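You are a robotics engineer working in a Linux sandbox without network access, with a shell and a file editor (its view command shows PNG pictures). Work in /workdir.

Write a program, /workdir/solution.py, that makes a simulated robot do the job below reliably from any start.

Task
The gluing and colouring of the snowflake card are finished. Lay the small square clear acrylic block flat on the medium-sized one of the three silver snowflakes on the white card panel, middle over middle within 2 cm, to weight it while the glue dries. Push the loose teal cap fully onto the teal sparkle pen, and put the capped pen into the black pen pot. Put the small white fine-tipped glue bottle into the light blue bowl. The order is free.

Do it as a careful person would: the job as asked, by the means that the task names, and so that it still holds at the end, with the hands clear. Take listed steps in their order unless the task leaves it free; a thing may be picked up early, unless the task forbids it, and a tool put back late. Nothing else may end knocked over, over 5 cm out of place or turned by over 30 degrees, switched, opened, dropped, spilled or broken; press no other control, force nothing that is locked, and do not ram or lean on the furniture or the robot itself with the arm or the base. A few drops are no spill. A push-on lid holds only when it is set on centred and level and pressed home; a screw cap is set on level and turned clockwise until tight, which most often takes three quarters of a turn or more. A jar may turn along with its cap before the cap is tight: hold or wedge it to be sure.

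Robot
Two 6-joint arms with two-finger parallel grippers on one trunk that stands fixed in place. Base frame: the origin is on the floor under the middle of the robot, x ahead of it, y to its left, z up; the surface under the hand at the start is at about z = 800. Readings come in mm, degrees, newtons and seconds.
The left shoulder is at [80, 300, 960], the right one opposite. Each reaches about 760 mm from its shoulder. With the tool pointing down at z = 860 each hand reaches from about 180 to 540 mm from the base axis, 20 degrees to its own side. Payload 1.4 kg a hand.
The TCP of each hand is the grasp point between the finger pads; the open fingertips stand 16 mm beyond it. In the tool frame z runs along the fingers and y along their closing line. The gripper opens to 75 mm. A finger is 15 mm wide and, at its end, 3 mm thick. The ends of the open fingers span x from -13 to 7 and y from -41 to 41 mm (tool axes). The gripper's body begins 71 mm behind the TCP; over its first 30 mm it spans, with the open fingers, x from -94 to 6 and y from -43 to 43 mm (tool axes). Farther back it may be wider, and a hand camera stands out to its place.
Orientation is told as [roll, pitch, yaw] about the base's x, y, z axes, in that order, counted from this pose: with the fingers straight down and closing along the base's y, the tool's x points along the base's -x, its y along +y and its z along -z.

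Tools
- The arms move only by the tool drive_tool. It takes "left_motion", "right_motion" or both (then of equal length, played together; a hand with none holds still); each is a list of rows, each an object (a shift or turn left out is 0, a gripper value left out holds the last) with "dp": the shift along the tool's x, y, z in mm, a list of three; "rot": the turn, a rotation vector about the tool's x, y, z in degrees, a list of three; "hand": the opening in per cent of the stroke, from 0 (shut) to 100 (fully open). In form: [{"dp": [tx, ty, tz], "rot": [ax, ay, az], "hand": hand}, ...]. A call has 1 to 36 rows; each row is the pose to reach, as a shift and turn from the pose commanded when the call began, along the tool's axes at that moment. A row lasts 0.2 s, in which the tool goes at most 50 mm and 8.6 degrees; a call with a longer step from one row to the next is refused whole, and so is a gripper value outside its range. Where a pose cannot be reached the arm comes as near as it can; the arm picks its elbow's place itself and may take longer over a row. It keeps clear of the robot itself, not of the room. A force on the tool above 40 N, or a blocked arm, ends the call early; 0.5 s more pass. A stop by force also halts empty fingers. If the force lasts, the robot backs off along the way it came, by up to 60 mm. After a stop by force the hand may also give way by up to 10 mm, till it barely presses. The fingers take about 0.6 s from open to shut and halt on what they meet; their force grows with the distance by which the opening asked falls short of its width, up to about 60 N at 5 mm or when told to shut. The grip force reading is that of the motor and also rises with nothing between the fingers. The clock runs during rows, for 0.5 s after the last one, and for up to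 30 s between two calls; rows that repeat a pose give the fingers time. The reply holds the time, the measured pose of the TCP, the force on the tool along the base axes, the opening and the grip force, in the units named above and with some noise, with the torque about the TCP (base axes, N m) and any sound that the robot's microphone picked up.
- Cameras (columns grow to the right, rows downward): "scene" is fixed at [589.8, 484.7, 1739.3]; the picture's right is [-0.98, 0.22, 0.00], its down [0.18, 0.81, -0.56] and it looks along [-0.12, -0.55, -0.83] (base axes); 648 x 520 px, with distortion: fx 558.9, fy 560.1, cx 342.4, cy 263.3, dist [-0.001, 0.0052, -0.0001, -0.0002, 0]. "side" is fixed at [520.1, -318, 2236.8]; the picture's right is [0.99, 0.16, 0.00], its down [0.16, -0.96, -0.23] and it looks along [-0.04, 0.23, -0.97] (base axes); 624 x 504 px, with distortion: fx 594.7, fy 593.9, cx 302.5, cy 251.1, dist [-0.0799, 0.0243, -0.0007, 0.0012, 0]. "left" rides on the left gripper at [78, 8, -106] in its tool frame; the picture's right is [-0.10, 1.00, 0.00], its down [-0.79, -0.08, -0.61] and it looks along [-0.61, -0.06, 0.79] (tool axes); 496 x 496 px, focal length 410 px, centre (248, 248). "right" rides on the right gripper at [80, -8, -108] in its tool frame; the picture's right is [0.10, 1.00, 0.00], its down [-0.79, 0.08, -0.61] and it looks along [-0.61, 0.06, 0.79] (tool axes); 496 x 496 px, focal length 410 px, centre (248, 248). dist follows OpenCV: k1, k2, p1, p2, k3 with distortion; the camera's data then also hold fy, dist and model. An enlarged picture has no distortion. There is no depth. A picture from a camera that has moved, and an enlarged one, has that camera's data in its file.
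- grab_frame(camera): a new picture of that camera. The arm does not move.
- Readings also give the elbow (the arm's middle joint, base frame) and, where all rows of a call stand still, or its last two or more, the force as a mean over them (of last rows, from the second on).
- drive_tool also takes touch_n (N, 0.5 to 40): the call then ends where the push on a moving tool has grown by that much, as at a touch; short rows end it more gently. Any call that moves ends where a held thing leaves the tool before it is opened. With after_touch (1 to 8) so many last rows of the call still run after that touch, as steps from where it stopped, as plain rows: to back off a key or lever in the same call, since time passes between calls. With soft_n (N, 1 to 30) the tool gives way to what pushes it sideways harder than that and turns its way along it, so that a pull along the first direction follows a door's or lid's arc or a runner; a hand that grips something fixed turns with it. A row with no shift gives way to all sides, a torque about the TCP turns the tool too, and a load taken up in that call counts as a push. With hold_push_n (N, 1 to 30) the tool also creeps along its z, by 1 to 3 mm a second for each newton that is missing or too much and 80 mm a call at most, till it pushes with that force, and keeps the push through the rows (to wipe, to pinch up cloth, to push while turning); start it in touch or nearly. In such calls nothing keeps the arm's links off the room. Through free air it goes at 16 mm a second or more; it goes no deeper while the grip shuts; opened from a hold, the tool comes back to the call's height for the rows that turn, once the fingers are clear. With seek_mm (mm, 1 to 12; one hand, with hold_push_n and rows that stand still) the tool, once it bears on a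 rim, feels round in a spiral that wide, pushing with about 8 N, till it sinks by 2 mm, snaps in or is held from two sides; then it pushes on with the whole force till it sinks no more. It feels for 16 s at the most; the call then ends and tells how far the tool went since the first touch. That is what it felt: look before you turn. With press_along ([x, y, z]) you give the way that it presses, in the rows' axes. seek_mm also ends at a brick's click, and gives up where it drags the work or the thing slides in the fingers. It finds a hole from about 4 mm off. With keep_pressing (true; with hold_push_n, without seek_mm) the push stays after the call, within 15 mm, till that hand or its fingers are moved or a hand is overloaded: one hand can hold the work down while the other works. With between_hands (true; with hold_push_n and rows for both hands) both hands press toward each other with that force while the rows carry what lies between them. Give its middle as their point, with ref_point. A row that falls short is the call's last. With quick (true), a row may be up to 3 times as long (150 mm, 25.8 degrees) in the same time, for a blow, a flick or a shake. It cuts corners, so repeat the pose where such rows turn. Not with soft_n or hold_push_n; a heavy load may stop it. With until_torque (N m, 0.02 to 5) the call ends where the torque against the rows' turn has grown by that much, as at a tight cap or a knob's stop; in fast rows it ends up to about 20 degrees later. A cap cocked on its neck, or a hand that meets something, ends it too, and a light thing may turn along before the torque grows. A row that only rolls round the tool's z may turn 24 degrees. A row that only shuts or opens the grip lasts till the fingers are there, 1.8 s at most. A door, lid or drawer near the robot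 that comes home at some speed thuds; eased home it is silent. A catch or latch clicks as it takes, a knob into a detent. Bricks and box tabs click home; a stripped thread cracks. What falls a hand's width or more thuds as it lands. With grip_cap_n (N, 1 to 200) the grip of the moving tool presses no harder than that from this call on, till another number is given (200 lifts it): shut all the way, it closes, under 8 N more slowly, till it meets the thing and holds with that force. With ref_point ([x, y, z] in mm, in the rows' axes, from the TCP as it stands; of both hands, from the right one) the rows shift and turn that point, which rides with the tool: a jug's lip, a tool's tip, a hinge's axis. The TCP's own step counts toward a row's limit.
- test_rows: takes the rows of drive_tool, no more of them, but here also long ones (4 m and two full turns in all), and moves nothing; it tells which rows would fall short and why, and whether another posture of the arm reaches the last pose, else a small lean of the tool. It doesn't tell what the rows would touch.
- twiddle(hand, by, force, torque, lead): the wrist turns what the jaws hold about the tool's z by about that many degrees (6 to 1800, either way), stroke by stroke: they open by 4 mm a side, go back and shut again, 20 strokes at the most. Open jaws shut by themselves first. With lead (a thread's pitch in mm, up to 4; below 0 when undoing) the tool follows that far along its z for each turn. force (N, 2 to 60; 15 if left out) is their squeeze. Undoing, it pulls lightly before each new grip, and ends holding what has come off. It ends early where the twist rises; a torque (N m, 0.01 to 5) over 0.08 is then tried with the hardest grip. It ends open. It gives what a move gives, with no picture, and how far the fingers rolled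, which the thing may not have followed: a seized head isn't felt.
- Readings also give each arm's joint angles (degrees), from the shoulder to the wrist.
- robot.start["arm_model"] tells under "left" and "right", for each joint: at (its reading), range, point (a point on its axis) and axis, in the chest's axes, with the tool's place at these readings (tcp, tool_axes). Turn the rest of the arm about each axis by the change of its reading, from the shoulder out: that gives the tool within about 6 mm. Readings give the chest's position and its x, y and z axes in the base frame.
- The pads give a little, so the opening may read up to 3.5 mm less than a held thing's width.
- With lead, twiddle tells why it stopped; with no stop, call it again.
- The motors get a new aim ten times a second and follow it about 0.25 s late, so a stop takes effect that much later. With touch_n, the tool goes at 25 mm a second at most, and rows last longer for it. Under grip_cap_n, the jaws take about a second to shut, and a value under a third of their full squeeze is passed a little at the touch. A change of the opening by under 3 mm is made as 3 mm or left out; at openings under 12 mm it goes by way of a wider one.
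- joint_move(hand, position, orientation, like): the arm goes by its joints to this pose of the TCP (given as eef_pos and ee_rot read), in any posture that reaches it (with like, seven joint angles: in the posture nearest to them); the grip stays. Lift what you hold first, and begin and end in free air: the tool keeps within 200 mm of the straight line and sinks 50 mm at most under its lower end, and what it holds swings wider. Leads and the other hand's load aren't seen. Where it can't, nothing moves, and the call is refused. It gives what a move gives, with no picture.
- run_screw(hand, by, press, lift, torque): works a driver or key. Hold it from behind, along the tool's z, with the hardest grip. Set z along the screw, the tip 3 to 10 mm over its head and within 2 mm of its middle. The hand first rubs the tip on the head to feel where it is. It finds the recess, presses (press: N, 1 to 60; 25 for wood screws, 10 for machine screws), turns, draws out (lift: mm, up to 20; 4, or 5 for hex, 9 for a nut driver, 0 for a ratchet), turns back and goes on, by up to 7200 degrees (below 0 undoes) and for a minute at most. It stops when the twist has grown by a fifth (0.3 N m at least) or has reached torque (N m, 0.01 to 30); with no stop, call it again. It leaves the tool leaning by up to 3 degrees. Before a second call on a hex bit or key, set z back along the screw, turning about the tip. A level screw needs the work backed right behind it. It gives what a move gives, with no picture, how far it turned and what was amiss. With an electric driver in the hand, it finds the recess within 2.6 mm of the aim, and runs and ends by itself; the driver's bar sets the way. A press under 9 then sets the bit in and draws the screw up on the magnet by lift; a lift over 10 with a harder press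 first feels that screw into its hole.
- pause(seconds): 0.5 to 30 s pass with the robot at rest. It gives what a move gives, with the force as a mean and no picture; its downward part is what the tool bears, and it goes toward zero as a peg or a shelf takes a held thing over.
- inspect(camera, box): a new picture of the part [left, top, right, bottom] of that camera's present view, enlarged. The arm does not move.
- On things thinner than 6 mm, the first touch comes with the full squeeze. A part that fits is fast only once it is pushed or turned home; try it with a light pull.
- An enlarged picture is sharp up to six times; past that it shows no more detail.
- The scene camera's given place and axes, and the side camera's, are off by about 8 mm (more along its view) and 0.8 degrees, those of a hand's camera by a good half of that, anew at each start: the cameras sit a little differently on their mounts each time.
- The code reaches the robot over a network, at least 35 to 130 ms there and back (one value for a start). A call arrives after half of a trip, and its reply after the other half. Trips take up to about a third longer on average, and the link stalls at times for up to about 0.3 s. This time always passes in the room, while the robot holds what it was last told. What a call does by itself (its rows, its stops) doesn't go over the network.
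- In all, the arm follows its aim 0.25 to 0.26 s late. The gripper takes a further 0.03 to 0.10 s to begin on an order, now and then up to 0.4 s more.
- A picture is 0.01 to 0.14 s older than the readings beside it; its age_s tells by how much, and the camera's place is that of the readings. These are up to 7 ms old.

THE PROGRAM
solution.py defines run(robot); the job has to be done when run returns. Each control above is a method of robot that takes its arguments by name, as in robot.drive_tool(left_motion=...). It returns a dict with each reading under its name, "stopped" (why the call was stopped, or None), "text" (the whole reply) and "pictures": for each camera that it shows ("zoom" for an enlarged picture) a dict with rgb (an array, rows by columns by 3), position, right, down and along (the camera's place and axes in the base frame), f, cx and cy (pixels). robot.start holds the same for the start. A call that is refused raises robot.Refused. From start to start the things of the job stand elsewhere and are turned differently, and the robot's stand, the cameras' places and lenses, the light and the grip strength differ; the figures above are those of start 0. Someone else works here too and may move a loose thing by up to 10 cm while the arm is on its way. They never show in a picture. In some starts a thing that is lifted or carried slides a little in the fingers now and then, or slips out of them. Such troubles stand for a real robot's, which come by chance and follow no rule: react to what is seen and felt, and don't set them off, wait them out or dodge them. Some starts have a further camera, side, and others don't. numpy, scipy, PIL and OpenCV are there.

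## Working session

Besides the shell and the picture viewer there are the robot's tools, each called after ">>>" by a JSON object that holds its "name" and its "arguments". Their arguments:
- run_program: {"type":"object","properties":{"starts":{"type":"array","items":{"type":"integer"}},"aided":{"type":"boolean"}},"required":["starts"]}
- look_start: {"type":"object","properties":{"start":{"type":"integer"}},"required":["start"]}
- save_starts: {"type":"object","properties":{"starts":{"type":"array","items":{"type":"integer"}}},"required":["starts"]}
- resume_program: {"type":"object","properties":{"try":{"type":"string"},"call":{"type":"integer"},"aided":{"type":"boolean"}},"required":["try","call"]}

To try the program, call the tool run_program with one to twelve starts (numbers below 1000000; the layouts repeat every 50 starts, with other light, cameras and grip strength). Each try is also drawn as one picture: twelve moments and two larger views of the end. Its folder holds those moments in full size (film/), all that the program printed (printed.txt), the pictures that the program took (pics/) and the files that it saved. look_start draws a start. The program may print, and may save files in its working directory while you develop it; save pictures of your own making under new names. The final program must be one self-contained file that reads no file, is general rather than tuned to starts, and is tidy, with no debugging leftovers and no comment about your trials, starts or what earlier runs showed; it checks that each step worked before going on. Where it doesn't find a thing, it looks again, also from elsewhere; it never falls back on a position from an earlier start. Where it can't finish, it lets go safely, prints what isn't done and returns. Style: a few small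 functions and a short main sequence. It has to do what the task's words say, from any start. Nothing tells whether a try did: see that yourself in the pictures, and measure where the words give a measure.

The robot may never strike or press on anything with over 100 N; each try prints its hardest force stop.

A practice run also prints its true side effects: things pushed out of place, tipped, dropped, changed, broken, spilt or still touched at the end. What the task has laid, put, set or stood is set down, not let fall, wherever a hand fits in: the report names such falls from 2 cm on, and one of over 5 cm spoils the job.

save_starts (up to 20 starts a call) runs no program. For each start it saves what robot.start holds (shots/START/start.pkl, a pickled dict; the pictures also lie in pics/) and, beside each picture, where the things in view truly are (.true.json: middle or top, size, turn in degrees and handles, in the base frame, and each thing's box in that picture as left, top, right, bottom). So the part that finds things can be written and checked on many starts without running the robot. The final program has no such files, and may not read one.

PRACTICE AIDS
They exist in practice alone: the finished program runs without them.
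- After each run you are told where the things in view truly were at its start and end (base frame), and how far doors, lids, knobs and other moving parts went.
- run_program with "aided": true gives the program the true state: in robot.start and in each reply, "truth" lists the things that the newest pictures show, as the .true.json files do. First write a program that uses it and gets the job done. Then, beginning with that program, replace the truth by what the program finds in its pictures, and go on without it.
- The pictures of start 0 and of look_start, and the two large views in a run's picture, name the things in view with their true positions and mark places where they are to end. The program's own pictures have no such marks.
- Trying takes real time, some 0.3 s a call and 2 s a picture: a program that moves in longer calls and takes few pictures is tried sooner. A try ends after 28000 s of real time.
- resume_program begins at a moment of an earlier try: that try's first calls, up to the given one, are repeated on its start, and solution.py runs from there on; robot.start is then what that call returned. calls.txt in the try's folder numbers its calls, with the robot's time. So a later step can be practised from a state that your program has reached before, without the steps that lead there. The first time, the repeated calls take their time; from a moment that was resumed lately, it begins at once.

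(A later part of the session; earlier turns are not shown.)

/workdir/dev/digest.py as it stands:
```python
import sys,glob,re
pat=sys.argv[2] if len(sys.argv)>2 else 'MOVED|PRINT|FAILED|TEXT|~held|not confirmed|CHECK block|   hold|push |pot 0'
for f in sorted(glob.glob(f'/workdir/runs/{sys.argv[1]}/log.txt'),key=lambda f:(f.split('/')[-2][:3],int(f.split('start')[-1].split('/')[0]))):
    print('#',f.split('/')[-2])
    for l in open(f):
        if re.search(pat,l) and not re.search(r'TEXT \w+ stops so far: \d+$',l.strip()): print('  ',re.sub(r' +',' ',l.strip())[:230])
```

>>> {"name": "run_program", "arguments": {"starts": [50,3,14,33], "aided": true}}

```text
start 50: the program ran to its end; ended at 521 s after 355 calls; force stops 0; side effects: none; picture: runs/043_start50/film.png
truly, at the start (base frame, mm): small acrylic block middle [452.0, -39.0, 805.0], turned -28.0 degrees; medium silver snowflake middle [727.0, 3.0, 804.0], turned -88.0 degrees; teal sparkle pen middle [495.0, 99.0, 806.0], turned -90.0 degrees; pen pot middle [446.0, 280.0, 849.0], turned 5.0 degrees; fine-tip glue bottle middle [575.0, -120.0, 812.0], turned -90.0 degrees; blue sorting bowl middle [487.0, -332.0, 821.0], turned 37.0 degrees; pen middle [430.0, 304.0, 875.0], turned -59.0 degrees; marker pen middle [429.0, 281.0, 871.0], turned 112.0 degrees; pencil middle [433.0, 251.0, 889.0], turned 67.0 degrees; pencil middle [459.0, 309.0, 889.0], turned -114.0 degrees; pen middle [463.0, 257.0, 875.0], turned 125.0 degrees; pen middle [474.0, 282.0, 875.0], turned -173.0 degrees; silver sparkle pen middle [664.0, -368.0, 806.0], turned 95.0 degrees; glue nozzle middle [615.0, -120.0, 812.0], turned -90.0 degrees; silver pen cap middle [669.0, -424.0, 806.0], turned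 95.0 degrees; teal pen cap middle [560.0, 130.0, 820.0], turned -90.0 degrees
truly, at the end (base frame, mm): small acrylic block middle [471.0, -35.0, 805.0], turned 9.0 degrees; medium silver snowflake middle [727.0, 3.0, 804.0], turned -88.0 degrees; teal sparkle pen middle [495.0, 99.0, 806.0], turned -90.0 degrees; pen pot middle [446.0, 280.0, 849.0], turned 5.0 degrees; fine-tip glue bottle middle [575.0, -120.0, 812.0], turned -90.0 degrees; blue sorting bowl middle [487.0, -332.0, 821.0], turned 37.0 degrees; pen middle [430.0, 304.0, 875.0], turned -59.0 degrees; pencil middle [433.0, 251.0, 889.0], turned 67.0 degrees; pencil middle [459.0, 309.0, 889.0], turned -114.0 degrees; marker pen middle [429.0, 281.0, 871.0], turned 112.0 degrees; pen middle [463.0, 257.0, 875.0], turned 125.0 degrees; pen middle [474.0, 282.0, 875.0], turned -173.0 degrees; teal pen cap middle [560.0, 130.0, 820.0], turned -90.0 degrees

start 3: the program ran to its end; ended at 513 s after 349 calls; force stops 0; side effects: none; picture: runs/043_start3/film.png
truly, at the start (base frame, mm): small acrylic block middle [481.0, -26.0, 805.0], turned 19.0 degrees; medium silver snowflake middle [727.0, 3.0, 804.0], turned -88.0 degrees; teal sparkle pen middle [495.0, 99.0, 806.0], turned -90.0 degrees; pen pot middle [453.0, 313.0, 849.0], turned 66.0 degrees; fine-tip glue bottle middle [575.0, -120.0, 812.0], turned -90.0 degrees; blue sorting bowl middle [520.0, -359.0, 821.0], turned -27.0 degrees; pen middle [425.0, 311.0, 875.0], turned 2.0 degrees; pencil middle [434.0, 339.0, 889.0], turned -53.0 degrees; marker pen middle [444.0, 299.0, 871.0], turned 172.0 degrees; pen middle [465.0, 338.0, 875.0], turned -112.0 degrees; pencil middle [472.0, 287.0, 889.0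], turned 128.0 degrees; pen middle [481.0, 317.0, 875.0], turned -174.0 degrees; silver sparkle pen middle [664.0, -368.0, 806.0], turned 95.0 degrees; glue nozzle middle [615.0, -120.0, 812.0], turned -90.0 degrees; silver pen cap middle [669.0, -424.0, 806.0], turned 95.0 degrees; teal pen cap middle [560.0, 130.0, 820.0], turned -90.0 degrees
truly, at the end (base frame, mm): small acrylic block middle [468.0, -33.0, 805.0], turned 10.0 degrees; medium silver snowflake middle [726.0, 2.0, 804.0], turned -88.0 degrees; teal sparkle pen middle [495.0, 99.0, 806.0], turned -90.0 degrees; pen pot middle [453.0, 313.0, 849.0], turned 66.0 degrees; fine-tip glue bottle middle [575.0, -120.0, 812.0], turned -90.0 degrees; blue sorting bowl middle [520.0, -359.0, 821.0], turned -27.0 degrees; pencil middle [434.0, 339.0, 889.0], turned -53.0 degrees; pen middle [425.0, 311.0, 875.0], turned 2.0 degrees; marker pen middle [444.0, 299.0, 871.0], turned 172.0 degrees; pencil middle [472.0, 287.0, 889.0], turned 128.0 degrees; pen middle [465.0, 338.0, 875.0], turned -112.0 degrees; pen middle [481.0, 317.0, 875.0], turned -174.0 degrees; teal pen cap middle [560.0, 130.0, 820.0], turned -90.0 degrees

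start 14: the program ran to its end; ended at 536 s after 355 calls; force stops 0; side effects: none; picture: runs/043_start14/film.png
truly, at the start (base frame, mm): small acrylic block middle [517.0, 0.0, 805.0], turned -52.0 degrees; medium silver snowflake middle [677.0, -47.0, 804.0], turned -88.0 degrees; teal sparkle pen middle [445.0, 49.0, 806.0], turned -90.0 degrees; pen pot middle [403.0, 256.0, 849.0], turned -120.0 degrees; fine-tip glue bottle middle [525.0, -170.0, 812.0], turned -90.0 degrees; blue sorting bowl middle [484.0, -342.0, 821.0], turned 94.0 degrees; pen middle [431.0, 255.0, 875.0], turned 176.0 degrees; marker pen middle [413.0, 269.0, 871.0], turned -14.0 degrees; pencil middle [419.0, 228.0, 889.0], turned 121.0 degrees; pencil middle [387.0, 283.0, 889.0], turned -58.0 degrees; pen middle [388.0, 232.0, 875.0], turned 62.0 degrees; pen middle [374.0, 255.0, 875.0], turned 0.0 degrees; large acrylic block middle [605.0, 225.0, 806.0], turned -82.0 degrees; white background card middle [620.0, 350.0, 800.0], turned -94.0 degrees; glue nozzle middle [565.0, -170.0, 812.0], turned -90.0 degrees; teal pen cap middle [510.0, 80.0, 820.0], turned -90.0 degrees
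truly, at the end (base frame, mm): small acrylic block middle [394.0, -77.0, 805.0], turned 0.0 degrees; medium silver snowflake middle [677.0, -47.0, 804.0], turned -88.0 degrees; teal sparkle pen middle [445.0, 49.0, 806.0], turned -90.0 degrees; pen pot middle [403.0, 256.0, 849.0], turned -120.0 degrees; fine-tip glue bottle middle [525.0, -170.0, 812.0], turned -90.0 degrees; blue sorting bowl middle [484.0, -342.0, 821.0], turned 94.0 degrees; pencil middle [387.0, 283.0, 889.0], turned -58.0 degrees; pen middle [374.0, 255.0, 875.0], turned 0.0 degrees; pen middle [388.0, 232.0, 875.0], turned 62.0 degrees; pencil middle [419.0, 228.0, 889.0], turned 121.0 degrees; marker pen middle [413.0, 269.0, 871.0], turned -14.0 degrees; pen middle [431.0, 255.0, 875.0], turned 176.0 degrees; glue nozzle middle [565.0, -170.0, 812.0], turned -90.0 degrees; teal pen cap middle [510.0, 80.0, 820.0], turned -90.0 degrees; large acrylic block middle [605.0, 225.0, 806.0], turned -82.0 degrees; white background card middle [620.0, 350.0, 800.0], turned -94.0 degrees

start 33: the program ran to its end; ended at 543 s after 389 calls; force stops 0; side effects: none; picture: runs/043_start33/film.png
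truly, at the start (base frame, mm): small acrylic block middle [584.0, -53.0, 805.0], turned -15.0 degrees; medium silver snowflake middle [727.0, 3.0, 804.0], turned -88.0 degrees; teal sparkle pen middle [495.0, 99.0, 806.0], turned -90.0 degrees; pen pot middle [520.0, 251.0, 849.0], turned 130.0 degrees; fine-tip glue bottle middle [575.0, -120.0, 812.0], turned -90.0 degrees; blue sorting bowl middle [541.0, -339.0, 821.0], turned 139.0 degrees; pencil middle [489.0, 245.0, 889.0], turned 11.0 degrees; pen middle [502.0, 273.0, 875.0], turned -48.0 degrees; pen middle [510.0, 225.0, 875.0], turned 66.0 degrees; pen middle [528.0, 278.0, 875.0], turned -110.0 degrees; marker pen middle [529.0, 237.0, 871.0], turned -123.0 degrees; pencil middle [551.0, 257.0, 889.0], turned -168.0 degrees; silver sparkle pen middle [664.0, -368.0, 806.0], turned 95.0 degrees; glue nozzle middle [615.0, -120.0, 812.0], turned -90.0 degrees; teal pen cap middle [560.0, 130.0, 820.0], turned -90.0 degrees; silver pen cap middle [669.0, -424.0, 806.0], turned 95.0 degrees
truly, at the end (base frame, mm): small acrylic block middle [471.0, -34.0, 805.0], turned 100.0 degrees; medium silver snowflake middle [727.0, 3.0, 804.0], turned -88.0 degrees; teal sparkle pen middle [495.0, 99.0, 806.0], turned -90.0 degrees; pen pot middle [520.0, 251.0, 849.0], turned 130.0 degrees; fine-tip glue bottle middle [575.0, -120.0, 812.0], turned -90.0 degrees; blue sorting bowl middle [541.0, -339.0, 821.0], turned 139.0 degrees; pencil middle [489.0, 245.0, 889.0], turned 11.0 degrees; pen middle [502.0, 273.0, 875.0], turned -48.0 degrees; pen middle [528.0, 278.0, 875.0], turned -110.0 degrees; pen middle [510.0, 225.0, 875.0], turned 66.0 degrees; pencil middle [551.0, 257.0, 889.0], turned -168.0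 degrees; marker pen middle [529.0, 237.0, 871.0], turned -123.0 degrees; teal pen cap middle [560.0, 130.0, 820.0], turned -90.0 degrees
```

```bash
cd /workdir && python3 dev/digest.py '043_*' 'HOLD|PRINT|CRASH|TEXT|lift' | grep -v "joint 4 at" | cut -c1-130
```

```text
# 043_start3
   174s lift block@[483.3 -25.3 805. ]/19:0.54 left h0 p42 a-20 -> left cpu0.3
   HOLD there 186s (array([-4.7, -4.5, -0.6]), 8) est tilt 8 open 47.0
   233s lift block@[471.4 -34.3 805. ]/10:0.52 left h0 p42 a-20 -> left cpu0.3
   HOLD there 239s (array([-2.5, -4.7, 2. ]), 8) est tilt 8 open 47.0
   284s lift block@[475.8 -33.7 805. ]/10:0.48 left h0 p42 a-20 -> left cpu0.3
   HOLD there 289s (array([-2.3, -4.4, 1.3]), 6) est tilt 6 open 47.0
   333s lift block@[473.9 -34.2 805. ]/10:0.50 left h0 p42 a-20 -> left cpu0.3
   HOLD there 340s (array([-2.2, -3.9, 0.9]), 6) est tilt 6 open 47.0
   384s lift block@[474.7 -33.4 805. ]/10:0.50 left h0 p42 a-20 -> left cpu0.3
   HOLD there 390s (array([ -4.1, -4.6, -12.2]), 20) est tilt 8 open 47.0
   433s lift block@[480.4 -32.4 805. ]/4:0.68 left h0 p42 a-20 -> left cpu0.3
   HOLD there 439s (array([-5. , -4.9, 0.1]), 8) est tilt 8 open 46.8
   484s lift block@[471.1 -33.3 805. ]/10:0.53 left h0 p42 a-20 -> left cpu0.3
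   HOLD there 490s (array([-6.2, -4.5, 0.6]), 8) est tilt 9 open 47.0
# 043_start14
   186s lift block@[518.8 -4.9 805. ]/37:0.43 right h0 p46 a0 -> right cpu0.3
   HOLD there 191s (array([-0.8, 1.2, 1.1]), 0) est tilt 0 open 47.0
   239s lift block@[395.8 -71.3 805. ]/89:0.32 right h0 p42 a0 -> right cpu0.3
   HOLD there 246s (array([ 0.3, -2.2, 0. ]), 0) est tilt 0 open 47.0
   294s lift block@[393.8 -71.9 805. ]/-0:0.35 right h0 p42 a0 -> right cpu0.3
   HOLD there 300s (array([-4.5, 0.7, 0.7]), 0) est tilt 1 open 47.0
   346s lift block@[394.3 -78.4 805. ]/-1:0.41 right h0 p42 a0 -> right cpu0.3
   HOLD there 353s (array([-3.8, 0.4, 2.2]), 0) est tilt 0 open 47.0
   399s lift block@[393.3 -76.9 805. ]/0:0.44 right h0 p42 a0 -> right cpu0.3
   HOLD there 405s (array([-4.8, 1.1, 2.2]), 0) est tilt 0 open 47.0
   454s lift block@[394.9 -82.4 805. ]/91:0.48 right h0 p42 a0 -> right cpu0.3
   HOLD there 460s (array([ 0.9, -1.7, 0.5]), 1) est tilt 1 open 47.0
   507s lift block@[392.3 -76.4 805. ]/1:0.45 right h0 p42 a0 -> right cpu0.3
   HOLD there 513s (array([-4.3, 1.2, 1.5]), 1) est tilt 0 open 47.0
# 043_start33
   165s lift block@[586.5 -54.8 805. ]/75:0.39 left h270 p42 a-20 -> left cpu0.5
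   HOLD there 171s (array([-3.7, -1.3, 0.3]), 6) est tilt 6 open 46.9
   215s lift block@[470.1 -27.9 805. ]/30:0.42 left h0 p42 a-20 -> left cpu0.4
   HOLD there 223s (array([-7.2, -0.3, -3.4]), 5) est tilt 6 open 46.9
   266s lift block@[476.4 -35.5 805. ]/7:0.33 left h0 p42 a-20 -> left cpu0.4
   HOLD there 271s (array([-5. , -1.1, 1.4]), 5) est tilt 6 open 46.9
   315s lift block@[474.4 -36.1 805. ]/10:0.32 left h0 p42 a-20 -> left cpu0.3
   HOLD there 324s (array([-4.2, 0.1, 0.6]), 6) est tilt 6 open 46.9
   366s lift block@[472.1 -36.6 805. ]/10:0.29 left h0 p42 a-20 -> left cpu0.4
   HOLD there 375s (array([-2.1, -0. , 1.8]), 6) est tilt 6 open 46.9
   418s PRINT Setback: the left hand misses the block.
   459s lift block@[565.7 -60.6 805. ]/10:0.39 left h270 p46 a-7 -> left cpu0.9
   HOLD there 466s (array([-3. , -1.5, -0.5]), 12) est tilt 12 open 46.9
   511s lift block@[461.6 -35. 805. ]/29:0.38 left h0 p42 a-20 -> left cpu0.4
   HOLD there 520s (array([-4.4, 1.2, 1.9]), 5) est tilt 5 open 46.9
# 043_start50
   183s lift block@[453.3 -39.5 805. ]/61:0.52 left h270 p42 a-20 -> left cpu0.8
   HOLD there 190s (array([ 1.2, -2.5, 1.8]), 6) est tilt 6 open 47.0
   235s lift block@[470.9 -24.9 805. ]/30:0.34 left h0 p42 a-20 -> left cpu0.4
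   HOLD there 243s (array([-0.2, -1.2, 1.1]), 6) est tilt 6 open 47.0
   287s lift block@[473.6 -34.5 805. ]/10:0.38 left h0 p42 a-20 -> left cpu0.5
   HOLD there 295s (array([-0.1, -2.9, 1.6]), 6) est tilt 6 open 47.0
   339s lift block@[473. -34.1 805. ]/11:0.39 left h0 p42 a-20 -> left cpu0.5
   HOLD there 347s (array([ 1.6, -3.1, 2. ]), 6) est tilt 6 open 47.0
   390s lift block@[476. -32.7 805. ]/9:0.36 left h0 p42 a-20 -> left cpu0.4
   HOLD there 397s (array([-1.4, -1.8, 1.3]), 6) est tilt 6 open 47.0
   440s lift block@[473.5 -34. 805. ]/9:0.40 left h0 p42 a-20 -> left cpu0.4
   HOLD there 448s (array([-5.6, -0.5, -0.5]), 6) est tilt 6 open 47.0
   491s lift block@[469.8 -33.7 805. ]/10:0.35 left h0 p42 a-20 -> left cpu0.4
   HOLD there 499s (array([-1.3, -2.2, 1.7]), 6) est tilt 6 open 47.0
```

```bash
cd /workdir; wc -l src/*.py; ls dev; ls
```

```text
   26 src/00_head.py
  110 src/10_geometry.py
  154 src/20_pictures.py
  217 src/25_things.py
  258 src/30_arm.py
   75 src/40_calib.py
  134 src/50_bench.py
  274 src/60_handling.py
  281 src/70_pen.py
   43 src/80_main.py
 1572 total
__pycache__
build.sh
cal1.pkl
cal2.py
cal3.py
devlog.py
digest.py
e36.py
e43.py
e44.py
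evalcal.py
feas.py
fitcal.py
fl_proto.py
geo.py
k1.py
k10.py
k11.py
k12.py
k13.py
k14.py
k15.py
k16.py
k17.py
k18.py
k19.py
k2.py
k20.py
k21.py
k22.py
k23.py
k24.py
k25.py
k26.py
k27.py
k28.py
k29.py
k3.py
k30.py
k31.py
k32.py
k33.py
k34.py
k36.py
k4.py
k42.py
k42b.py
k42c.py
k42d.py
k42e.py
k42f.py
k42g.py
k5.py
k6.py
k7.py
k8.py
k9.py
kept.py
kin.py
lastpics.py
lint.py
m_a.py
m_b.py
m_blk.py
m_c.py
m_d.py
m_data.py
m_e.py
m_f.py
m_g.py
m_r.py
m_s.py
m_t.py
m_tmp.py
mat.pkl
mat2.pkl
matpose.py
meet.py
mk.sh
mont.py
overlay.py
plotD.py
recal.py
rp.py
showsnap.py
sol.py
sub.py
summ.py
t_det.py
t_flake.py
t_flake2.py
t_hue.py
t_marker.py
t_meet.py
t_pot.py
t_show.py
t_tri.py
t_wide.py
views010.pkl
__pycache__
dev
pics
runs
shots
solution.py
src
start0
v
```

```bash
cd /workdir; cat src/00_head.py src/10_geometry.py src/20_pictures.py src/25_things.py
```

```text
"""Weight the snowflake with the block, cap the teal pen and pot it, put the glue in the bowl.

Lengths are in mm and angles in degrees, in the base frame. A pose is (position, tool axes).
"""
from contextlib import suppress
from dataclasses import dataclass, replace
from functools import lru_cache
from itertools import islice, product

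import cv2
import numpy as np
from scipy import ndimage, signal
from scipy.optimize import least_squares
from scipy.spatial.distance import cdist
from scipy.spatial.transform import Rotation

X, Y, Z = np.eye(3)
TABLE, MAT, CARD = 800.0, 803.0, 804.0
GRID_PITCH = 25.4
MAT_MIDDLE, MAT_HALF = np.array([47.0, -14.0, 0.0]), np.array([159.0, 216.0])  # from the snowflake


class Trouble(Exception):
    """A step did not work out."""


# ---------------------------------------------------------------- geometry

SIDES = {"left": 1, "right": -1}
TOOL_DOWN = np.diag([-1.0, 1.0, -1.0])
LINKS = np.array([264.0, 252.24, 74.0])
FOREARM_BEND = 13.76
WRIST_TO_TCP = np.array([44.0, 0.0, 166.3])
JOINT_MIN = np.array([-148, -88, 2, -88, 2, -118])
JOINT_MAX = np.array([173, 118, 175, 88, 178, 118])
JOINT_STIFFNESS = np.array([80, 80, 80, 10, 10, 10])  # N m per radian


def unit(v):
    return v / np.linalg.norm(v)


def turn(vector):
    return cv2.Rodrigues(np.radians(vector, dtype=float))[0]


def turn_vector(matrix):
    return Rotation.from_matrix(matrix).as_rotvec(degrees=True)


def level(heading):
    return np.array([np.cos(np.radians(heading)), np.sin(np.radians(heading)), 0.0])


def bearing(v):
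    return np.degrees(np.arctan2(v[1], v[0]))


def attitude(heading, pitch, roll=0.0):
    """Tool axes with the fingers pointing along heading, pitch degrees below level."""
    return turn(Z * heading) @ turn(Y * (pitch - 90)) @ turn(Z * roll) @ TOOL_DOWN


def compose(a, b):
    return a[0] + a[1] @ b[0], a[1] @ b[1]


def inverse(pose):
    return -pose[1].T @ pose[0], pose[1].T


def nudge(pose, step):
    """The pose after a shift and turn (six numbers) along its own axes."""
    return compose(pose, (step[:3], turn(step[3:])))


def difference(a, b):
    """The step that nudges pose a onto pose b."""
    shift, axes = compose(inverse(a), b)
    return np.r_[shift, turn_vector(axes)]


def shifted(pose, shift):
    return pose[0] + shift, pose[1]


def placed(pose, points):
    return points @ pose[1].T + pose[0]


def turn_onto(a, b):
    """The shortest turn that takes direction a to direction b."""
    return Rotation.align_vectors([b], [a])[0].as_matrix()


def link_angles(q):
    return np.radians([q[1], q[1] + q[2] - FOREARM_BEND, q[1] + q[2] + q[3]])


def arm_points(side, q):
    """Elbow, wrist pitch joint and wrist yaw joint."""
    angles = link_angles(q)
    out, up = 20 + np.cumsum(LINKS * np.sin(angles)), np.cumsum(LINKS * np.cos(angles))
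    return [60, 300 * side, 960] + np.outer(out, level(-side * q[0])) + np.outer(up, Z)


def forward(side, q):
    wrist = turn(Y * (q[1] + q[2] + q[3] - 180)) @ turn(X * side * (q[4] - 90)) @ turn(Z * side * q[5])
    axes = turn(Z * -side * q[0]) @ wrist @ TOOL_DOWN
    return arm_points(side, q)[2] + axes @ WRIST_TO_TCP, axes


def solve_joints(side, pose):
    """Joint angles for a pose, and the room (mm or degrees) left to the nearest limit."""
    wrist = pose[0] - pose[1] @ WRIST_TO_TCP - [60, 300 * side, 960]
    swing = bearing(wrist)
    local = turn(Z * -swing) @ pose[1] @ TOOL_DOWN
    pitch, yaw, roll = bearing(local[::-2, 2]), -np.degrees(np.arcsin(local[1, 2])), bearing(local[1, 1::-1])
    out = np.hypot(*wrist[:2]) - 20 + LINKS[2] * np.sin(np.radians(pitch))
    up = wrist[2] + LINKS[2] * np.cos(np.radians(pitch))
    a, b, span = LINKS[0], LINKS[1], np.hypot(out, up)
    bend = np.arccos(np.clip((span**2 - a**2 - b**2) / (2 * a * b), -1, 1))
    shoulder = np.degrees(np.arctan2(out, up) - np.arctan2(b * np.sin(bend), a + b * np.cos(bend)))
    elbow = np.degrees(bend) + FOREARM_BEND
    q = np.array([-side * swing, shoulder, elbow, pitch + 180 - shoulder - elbow,
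                  90 + side * yaw, side * roll])
    return q, min(a + b - span, *(q - JOINT_MIN), *(JOINT_MAX - q))


def yielding(side, pose, force):
    """How far, in degrees, each soft joint gives under a force at the TCP."""
    q = solve_joints(side, pose)[0]
    levers = np.array([forward(side, q + step)[0] - forward(side, q - step)[0] for step in 0.5 * np.eye(6)])
    return np.degrees(np.degrees(levers) / 1000 @ force / JOINT_STIFFNESS)


# ---------------------------------------------------------------- pictures

def camera_pose(picture):
    axes = np.array([picture["right"], picture["down"], picture["along"]], float)
    return np.array(picture["position"], float), Rotation.from_matrix(axes.T).as_matrix()


@dataclass
class View:
    """A picture with its camera's corrected pose and its colour for the grey of the mat."""
    picture: dict
    pose: tuple
    grey: np.ndarray

    def nudged(self, step):
        return View(self.picture, nudge(self.pose, step), self.grey)

    def project(self, points):
        local = (points - self.pose[0]) @ self.pose[1]
        depth = np.maximum(local[..., 2], 1.0)
        x, y, p = local[..., 0] / depth, local[..., 1] / depth, self.picture
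        k1, k2, p1, p2, k3 = p.get("dist", np.zeros(5))
        r2 = x * x + y * y
        gain = 1 + r2 * (k1 + r2 * (k2 + r2 * k3))
        u = x * gain + 2 * p1 * x * y + p2 * (r2 + 2 * x * x)
        v = y * gain + 2 * p2 * x * y + p1 * (r2 + 2 * y * y)
        return np.stack([p["cx"] + p["f"] * u, p["cy"] + p.get("fy", p["f"]) * v], axis=-1)

    def sample(self, points):
        """Log colours, relative to the mat, at a grid of points, and which of them are in view."""
        rgb = self.picture["rgb"]
        pixels = (self.project(points) - 0.5).astype(np.float32)
        seen = ((pixels > 0) & (pixels < np.array(rgb.shape[1::-1]) - 1)).all(axis=-1)
        colour = cv2.remap(np.ascontiguousarray(rgb), pixels[..., 0], pixels[..., 1],
                           cv2.INTER_LINEAR, borderMode=cv2.BORDER_REPLICATE)
        return np.log((colour + 8.0) / (self.grey + 8.0)).astype(np.float32), seen


@dataclass
class Change(View):
    """A view that leaves out whatever an earlier one from the same place shows alike."""
    earlier: View

    def sample(self, points):
        colour, seen = super().sample(points)
        change = ndimage.gaussian_filter(abs(colour - self.earlier.sample(points)[0]).mean(axis=2), 1.5)
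        return colour, seen & ndimage.binary_dilation(change > 0.05, iterations=2)


def patch(middle, half, step, along=X, across=Y):
    """A grid of points in a plane: columns run along the first direction, rows along the second."""
    u, v = (np.arange(-round(h / step), round(h / step) + 1) * step for h in np.broadcast_to(half, 2))
    return middle + u[None, :, None] * along + v[:, None, None] * across


def at_height(point, z):
    return np.array([point[0], point[1], z], float)


def teal(colour):
    return colour[..., 1] - colour[..., 0]


def peak(score):
    return np.unravel_index(np.argmax(score), score.shape)


def averaged(image, kernel):
    return signal.fftconvolve(image, kernel / abs(kernel).sum(), "same")


def find_flake(view, near, half):
    """The medium silver snowflake: untinted spokes all round, out to 25 mm, then bare card."""
    points = patch(at_height(near, CARD), half, 1.0)
    colour, seen = view.sample(points)
    light = np.clip(160 + 50 * colour.mean(axis=2), 0, 255)
    ink = np.clip((light - cv2.medianBlur(light.astype(np.uint8), 41)) / 50, -0.2, 0.2) * seen
    y, x = np.mgrid[-31:32, -31:32]
    radius = np.hypot(x, y)
    disc, ring = (radius > 9) & (radius < 25), (radius > 27) & (radius < 31)
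    star = disc * np.exp(12j * np.arctan2(y, x))
    spokes = np.maximum(abs(averaged(ink, star)), abs(averaged(abs(ink), star)))
    inside, beyond = averaged(abs(ink), disc) + 0.01, averaged(abs(ink), ring)
    tint = averaged(teal(colour), disc) - averaged(teal(colour), ring)
    score = spokes / np.sqrt(inside) * np.clip(1.3 - beyond / inside, 0, 1) * np.clip(1.5 - 30 * tint, 0, 1)
    return points[peak(score)], score.max()


def grid_crossings(view, near):
    """Where the heavy lines of the mat's inch grid seem to cross."""
    points = patch(at_height(near, MAT), 200, 0.5)
    colour, seen = view.sample(points)
    light = colour.mean(axis=2)
    ridges = [ndimage.gaussian_filter(light, sigma, order=order)
              for sigma, order in (((2.0, 9), (2, 0)), ((9, 2.0), (0, 2)))]
    score = np.minimum(*ridges) * ndimage.minimum_filter(seen, 25)
    return points[(score == ndimage.maximum_filter(score, 61)) & (score > 0.001)]


def fit_lattice(points):
    """The mapping from the points to grid cells that most of them agree with, and those points."""
    best = None, np.zeros(len(points), bool)
    seeds = points[np.argsort(np.linalg.norm(points - np.median(points, axis=0), axis=1))[:20]]
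    for seed, pitch in product(seeds, GRID_PITCH * np.array([0.8, 0.9, 1, 1.12, 1.25, 1.4])):
        mapping = np.vstack([np.c_[np.eye(2), -seed] / pitch, Z])
        for reach, slack in ((1.8, 0.2), (2.8, 0.15), (4, 0.1), (6, 0.08), (16, 0.06), (16, 0.04)):
            cells = cv2.perspectiveTransform(points[None], mapping)[0]
            good = (abs(cells - cells.round()).max(axis=1) < slack) & (np.linalg.norm(cells, axis=1) < reach)
            if good.sum() < 6 or min(np.ptp(cells[good].round(), axis=0)) < 1:
                break
            if reach < 4:
                mapping[:2] = np.linalg.lstsq(np.c_[points[good], np.ones(good.sum())], cells[good].round(), rcond=None)[0].T
            else:
                mapping = cv2.findHomography(points[good], cells[good].round())[0]
            if mapping is None:
                break
        else:
            best = max(best, (mapping, good), key=lambda fit: fit[1].sum())
    return best


def pose_over_mat(view, near):
    """The camera's pose in the axes of the mat's grid, counted from the snowflake, or None."""
    crossings = grid_crossings(view, near)
    mapping, good = fit_lattice(crossings[:, :2]) if len(crossings) else (None, [])
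    if sum(good) < 20:
        return None
    cells = cv2.perspectiveTransform(np.vstack([near, crossings[good]])[None, :, :2], mapping)[0]
    marks = at_height(near, MAT) + np.c_[(cells[1:].round() - cells[0]) * GRID_PITCH, np.zeros(sum(good))]
    pixels = view.project(crossings[good])
    fit = least_squares(lambda step: (view.nudged(step).project(marks) - pixels).ravel(),
                        np.zeros(6), loss="soft_l1", f_scale=0.5)
    flake, score = find_flake(view.nudged(fit.x), near, 110)
    return shifted(nudge(view.pose, fit.x), -flake) if score > 0.06 else None


def mat_colour(view, flake):
    colour, seen = view.sample(patch(at_height(flake, MAT), 90, 3.0))
    return np.exp(np.median(colour[seen], axis=0)) * (view.grey + 8) - 8


def fingertip_pixels(pictures):
    """The tips of the open fingers, which alone stay dark in all of a hand camera's pictures."""
    light = np.max([p["rgb"] for p in pictures], axis=(0, 3)).astype(np.float32)
    tips = []
    for left in (90, 290):
        window = cv2.GaussianBlur(light, (0, 0), 0.8)[160:320, left:left + 120]
        limit = (np.percentile(window[-30:], 15) + np.median(window[:25])) / 2
        labels = ndimage.label(window < limit)[0]
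        rows, columns = np.nonzero(labels == np.argmax(np.bincount(labels[-1])[1:]) + 1)
        tips.append([left + columns[rows <= rows.min() + 3].mean() + 0.5, 160 + rows.min()])
    return np.array(tips)


# ---------------------------------------------------------------- the things and how they look

def ramp(value, low, high):
    return np.clip((value - low) / (high - low), 0, 1)


def vivid(colour):
    return ramp(teal(colour), 0.12, 0.32) * ramp(abs(colour[..., 2] - colour[..., 1] + 0.06), 0.28, 0.14)


def vivid_end(colour):
    """The pen's nib or cap is tested apart from its barrel, which looks the same both ways round."""
    return 0.35 + 0.65 * vivid(colour)


def shade(colour):
    """How much darker than most of its surroundings a colour is."""
    light = colour.mean(axis=2)
    return np.percentile(light, 70) - light


def dull(colour):
    return 1 - vivid(colour)


def black(colour):
    return ramp(shade(colour), 0.15, 0.7) * dull(colour)


def red(colour):
    return ramp(-teal(colour), 0.4, 0.8)


def white(colour):
    neutral = ramp(abs(colour[..., 0] - colour[..., 2] - 0.02), 0.26, 0.1) * ramp(teal(colour), 0.15, 0.05)
    return neutral * ramp(colour.mean(axis=2), -0.9, -0.6)


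def pale_blue(colour):
    return ramp(abs(teal(colour) - 0.19), 0.18, 0.06)


def clear(colour):
    return ramp(teal(colour), 0.2, 0.1) * ramp(colour.mean(axis=2), -1.2, -0.9)


def any_colour(colour):
    return np.ones(colour.shape[:2])


def rod(*rings):
    """Points of a round body along x, from (x, radius) pairs."""
    return np.array([x * X + np.roll(radius * level(a), 1) for x, radius in rings for a in range(0, 360, 15)])


def post(*rings):
    """The same, along z."""
    return np.roll(rod(*rings), -1, axis=1)


def slab(half, *heights):
    return np.array(list(product((-half, half), (-half, half), heights)), float)


@dataclass(eq=False)
class Shape:
    """Convex parts, each with a test of its colour, round an origin so high over the table."""
    name: str
    height: float
    parts: list
    turns: range  # the headings in which it looks different
    enough: float  # the score from which it counts as seen
    squeeze: float = 30  # newtons

    def points(self):
        return np.vstack([points for points, _ in self.parts])

    def width(self):
        return np.ptp(self.points()[:, 1])


PEN_BUTT, PEN_SHOULDER, PEN_TIP, CAP_HALF, PEN_WIDTH = -70.0, 36.5, 70.0, 20.0, 11.0
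BARREL = [(rod((PEN_BUTT, 5.3), (-54, 5.5)), black), (rod((-54, 5.5), (20.5, 5.5)), vivid),
          (rod((20.5, 5.5), (35.5, 5.5)), black)]
NIB = [(rod((35.5, 5.5), (PEN_SHOULDER, 5.5)), vivid), (rod((PEN_SHOULDER, 3.3), (53, 3.1), (PEN_TIP, 0.2)), vivid_end)]
SLEEVE = rod((-CAP_HALF, 4.5), (1.5 - CAP_HALF, 5.3), (CAP_HALF, 5.3))  # its mouth is toward +x
PEN = Shape("pen", 5.5, BARREL + NIB, range(0, 360, 5), 0.3)
PEN_POINT = Shape("pen", 5.5, [(rod((-5, 5.5), (20.5, 5.5)), vivid), BARREL[2], *NIB], PEN.turns, 0.15)
CAPPED_PEN = Shape("pen", 5.5, BARREL + [((PEN_SHOULDER + CAP_HALF) * X - SLEEVE, vivid_end)], range(0, 360, 5), 0.3)
CAP = Shape("cap", 5.3, [(SLEEVE, vivid), (rod((CAP_HALF, 3.7)), any_colour)], range(0, 360, 12), 0.3, 35)
MOUTH = Shape("cap", 5.3, [(rod((CAP_HALF - 0.1, 5.3)), vivid), CAP.parts[1]], range(1), 0.2)
STANDING_CAP = Shape("cap", CAP_HALF, [(SLEEVE @ turn(Y * 90).T, vivid)], range(1), 0.3, 35)
BOTTLE = Shape("glue bottle", 12, [(rod((-27, 12), (20, 12), (27, 7)), white), (rod((27, 9), (41, 9)), white),
                                   (rod((41, 3.5), (60, 0.8)), any_colour)], range(0, 360, 10), 0.2, 12)
ON_EDGE = slab(23.6, -5, 5) @ turn(Y * 90)
BLOCK = Shape("block", 5, [(slab(23.6, -5, 5), clear), (slab(23.6, 5), clear)], range(0, 90, 6), 0.2)
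STANDING_BLOCK = Shape("block", 23.6, [(ON_EDGE, clear), (ON_EDGE[ON_EDGE[:, 2] > 0], clear)], range(0, 180, 6), 0.2)
BOWL = Shape("bowl", 41, [(post((-41, 24), (-30, 39), (-16, 49), (0, 53)), any_colour), (post((0, 53)), pale_blue)], range(1), 0.2)
POT = Shape("pen pot", 98, [(post((-98, 40), (0, 40)), black), (post((-98, 40), (-93, 40)), black),
                            (post((0, 40)), any_colour)], range(1), 0.1)
MARKER = Shape("marker", 138, [(post((-6, 9), (0, 9)), red), (post((0, 9)), red)], range(1), 0.1)
POSTURES = {CAP.name: (STANDING_CAP, CAP), BLOCK.name: (BLOCK, STANDING_BLOCK)}


@dataclass(eq=False)
class Sighting:
    shape: Shape
    pose: tuple
    score: float = 0.0

    def posts(self):
        """Upright cylinders (x, y, radius, top) that cover it."""
        if self.shape is POT:
            return np.array([[*self.pose[0][:2], 48, TABLE + 178]])
        points = self.shape.points()
        radius, top = points[:, 1].max(), self.pose[0][2] + points[:, 2].max()
        if self.shape is BLOCK:
            middles, radius = slab(16, 0) * [1, 1, 0], 10
            middles = np.vstack([middles, middles * X, middles * Y])
        else:
            middles = np.linspace(points[:, 0].min() + radius, points[:, 0].max() - radius, 12)[:, None] * X
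        return np.array([[x, y, radius, top] for x, y, _ in placed(self.pose, middles)])


def edge_field(image):
    """Each pixel's edge direction, as the cosine and sine of twice its angle, faded where it is weak."""
    dx, dy = (ndimage.gaussian_filter(image, (1.1, 1.1, 0), order=order) for order in ((0, 1, 0), (1, 0, 0)))
    field = np.dstack([(dx * dx - dy * dy).sum(axis=2), (2 * dx * dy).sum(axis=2)])
    return field / ((dx * dx + dy * dy).sum(axis=2, keepdims=True) + 0.035**2)


def silhouettes(shape, pose, eye, plane):
    """The parts' outlines, as cast from the eye on the plane through the pose, the farthest first."""
    outlines = []
    for points, test in shape.parts:
        rays = placed(pose, points) - eye
        cast = eye + rays * ((pose[0] - eye) @ plane[2] / (rays @ plane[2]))[:, None] - pose[0]
        outlines.append((np.linalg.norm(rays.mean(axis=0)), cast @ plane[:2].T, test))
    return [outline[1:] for outline in sorted(outlines, key=lambda outline: -outline[0])]


def drawn(outlines, reach, step):
    """A picture of the outlines with one channel for each."""
    labels = np.zeros(2 * (2 * reach[::-1] + 1), np.uint8)
    for label, (points, _) in enumerate(outlines, 1):
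        corners = np.rint(16 * (2 * (points / step + reach) + 0.5)).astype(np.int32)
        cv2.fillConvexPoly(labels, cv2.convexHull(corners), label, shift=4)
    return np.dstack([cv2.resize(np.float32(labels == label), None, fx=0.5, fy=0.5, interpolation=cv2.INTER_AREA)
                      for label in range(1, len(outlines) + 1)])


def match(view, shape, guess, half, step, turns, normal=Z, count=1):
    """The best fits of a shape's edges and colours, shifted from the guess within a plane and turned in it."""
    across = unit(np.cross(normal, guess[1][:, 0]))
    plane = np.array([np.cross(across, normal), across, normal])
    options = [turn(normal * angle) @ guess[1] for angle in turns]
    outlines = [silhouettes(shape, (guess[0], axes), view.pose[0], plane) for axes in options]
    reach = np.max([abs(points).max(axis=0) for parts in outlines for points, _ in parts], axis=0)
    reach = (np.minimum(reach, 400) / step).astype(int) + 5
    places = patch(guess[0], half, step, *plane[:2])
    colour, seen = view.sample(patch(guess[0], (reach + np.array(places.shape[1::-1]) // 2) * step, step, *plane[:2]))
    edges = edge_field(colour) * seen[..., None]
    likeness = {test: np.float32(np.where(seen, test(colour), 0.9)) for _, test in shape.parts}
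    scores, drawn_edges = [], []
    for parts in outlines:
        drawing = drawn(parts, reach, step)
        lines = edge_field(0.3 * drawing)
        score = cv2.matchTemplate(edges, lines / np.linalg.norm(lines, axis=2).sum(), cv2.TM_CCORR)
        for test, image in likeness.items():
            area = drawing[..., [test is own for _, own in parts]].sum(axis=2)
            if area.sum() > 1:
                score *= cv2.matchTemplate(image, area / area.sum(), cv2.TM_CCORR)
        scores.append(score)
        drawn_edges.append(lines)
    best, which, found = np.max(scores, axis=0), np.argmax(scores, axis=0), []
    for _ in range(count):
        at = peak(best)
        whole = evenness(edges[at[0]:, at[1]:], drawn_edges[which[at]])
        found.append(Sighting(shape, (places[at], options[which[at]]), best[at] * whole))
        best[np.linalg.norm(places - places[at], axis=2) < 30] = 0
    return found


def evenness(edges, lines):
    """Near 1 if all four quarters of the drawn lines are seen alike, near 0 if one is missing."""
    weight = np.linalg.norm(lines, axis=2)
    agreement = (edges[:len(lines), :lines.shape[1]] * lines).sum(axis=2)
    (row, column), (rows, columns) = ndimage.center_of_mass(weight), np.indices(weight.shape)
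    quarter = (2 * (rows > row) + (columns > column)).ravel()
    shares = np.bincount(quarter, agreement.ravel()) / (np.bincount(quarter, weight.ravel()) + 1e-3)
    return np.sqrt(np.clip(shares.min() / max(shares.mean(), 1e-3), 0.05, 1))


def on_table(shape, point, heading=0.0):
    return at_height(point, TABLE + shape.height), turn(Z * heading)


def refine(view, sighting):
    turns = np.arange(-7, 8) if len(sighting.shape.turns) > 1 else [0]
    closer = match(view, sighting.shape, sighting.pose, 14, 1.0, turns)[0]
    final = match(view, closer.shape, closer.pose, 3, 0.5, np.multiply(turns, 0.25))[0]
    return Sighting(closer.shape, final.pose, closer.score)


def triangulate(views, shape, pose):
    """The pose of a pen or cap in the air, fitted in turn to the views that show it well, and their scores."""
    shape = replace(shape, parts=[(points, {black: dull, vivid_end: vivid}.get(test, test)) for points, test in shape.parts])
    turns = np.arange(-4, 5) if len(shape.turns) > 1 else np.zeros(1)
    for half, step, angle in ((14, 0.7, 2.5), (7, 0.45, 1.0), (7, 0.35, 0.3)):
        scores = []
        for view in views:
            found = match(view, shape, pose, half, step, angle * turns, unit(view.pose[0] - pose[0]))[0]
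            pose = found.pose if found.score > 0.22 else pose
            scores.append(found.score)
    return pose, scores
```

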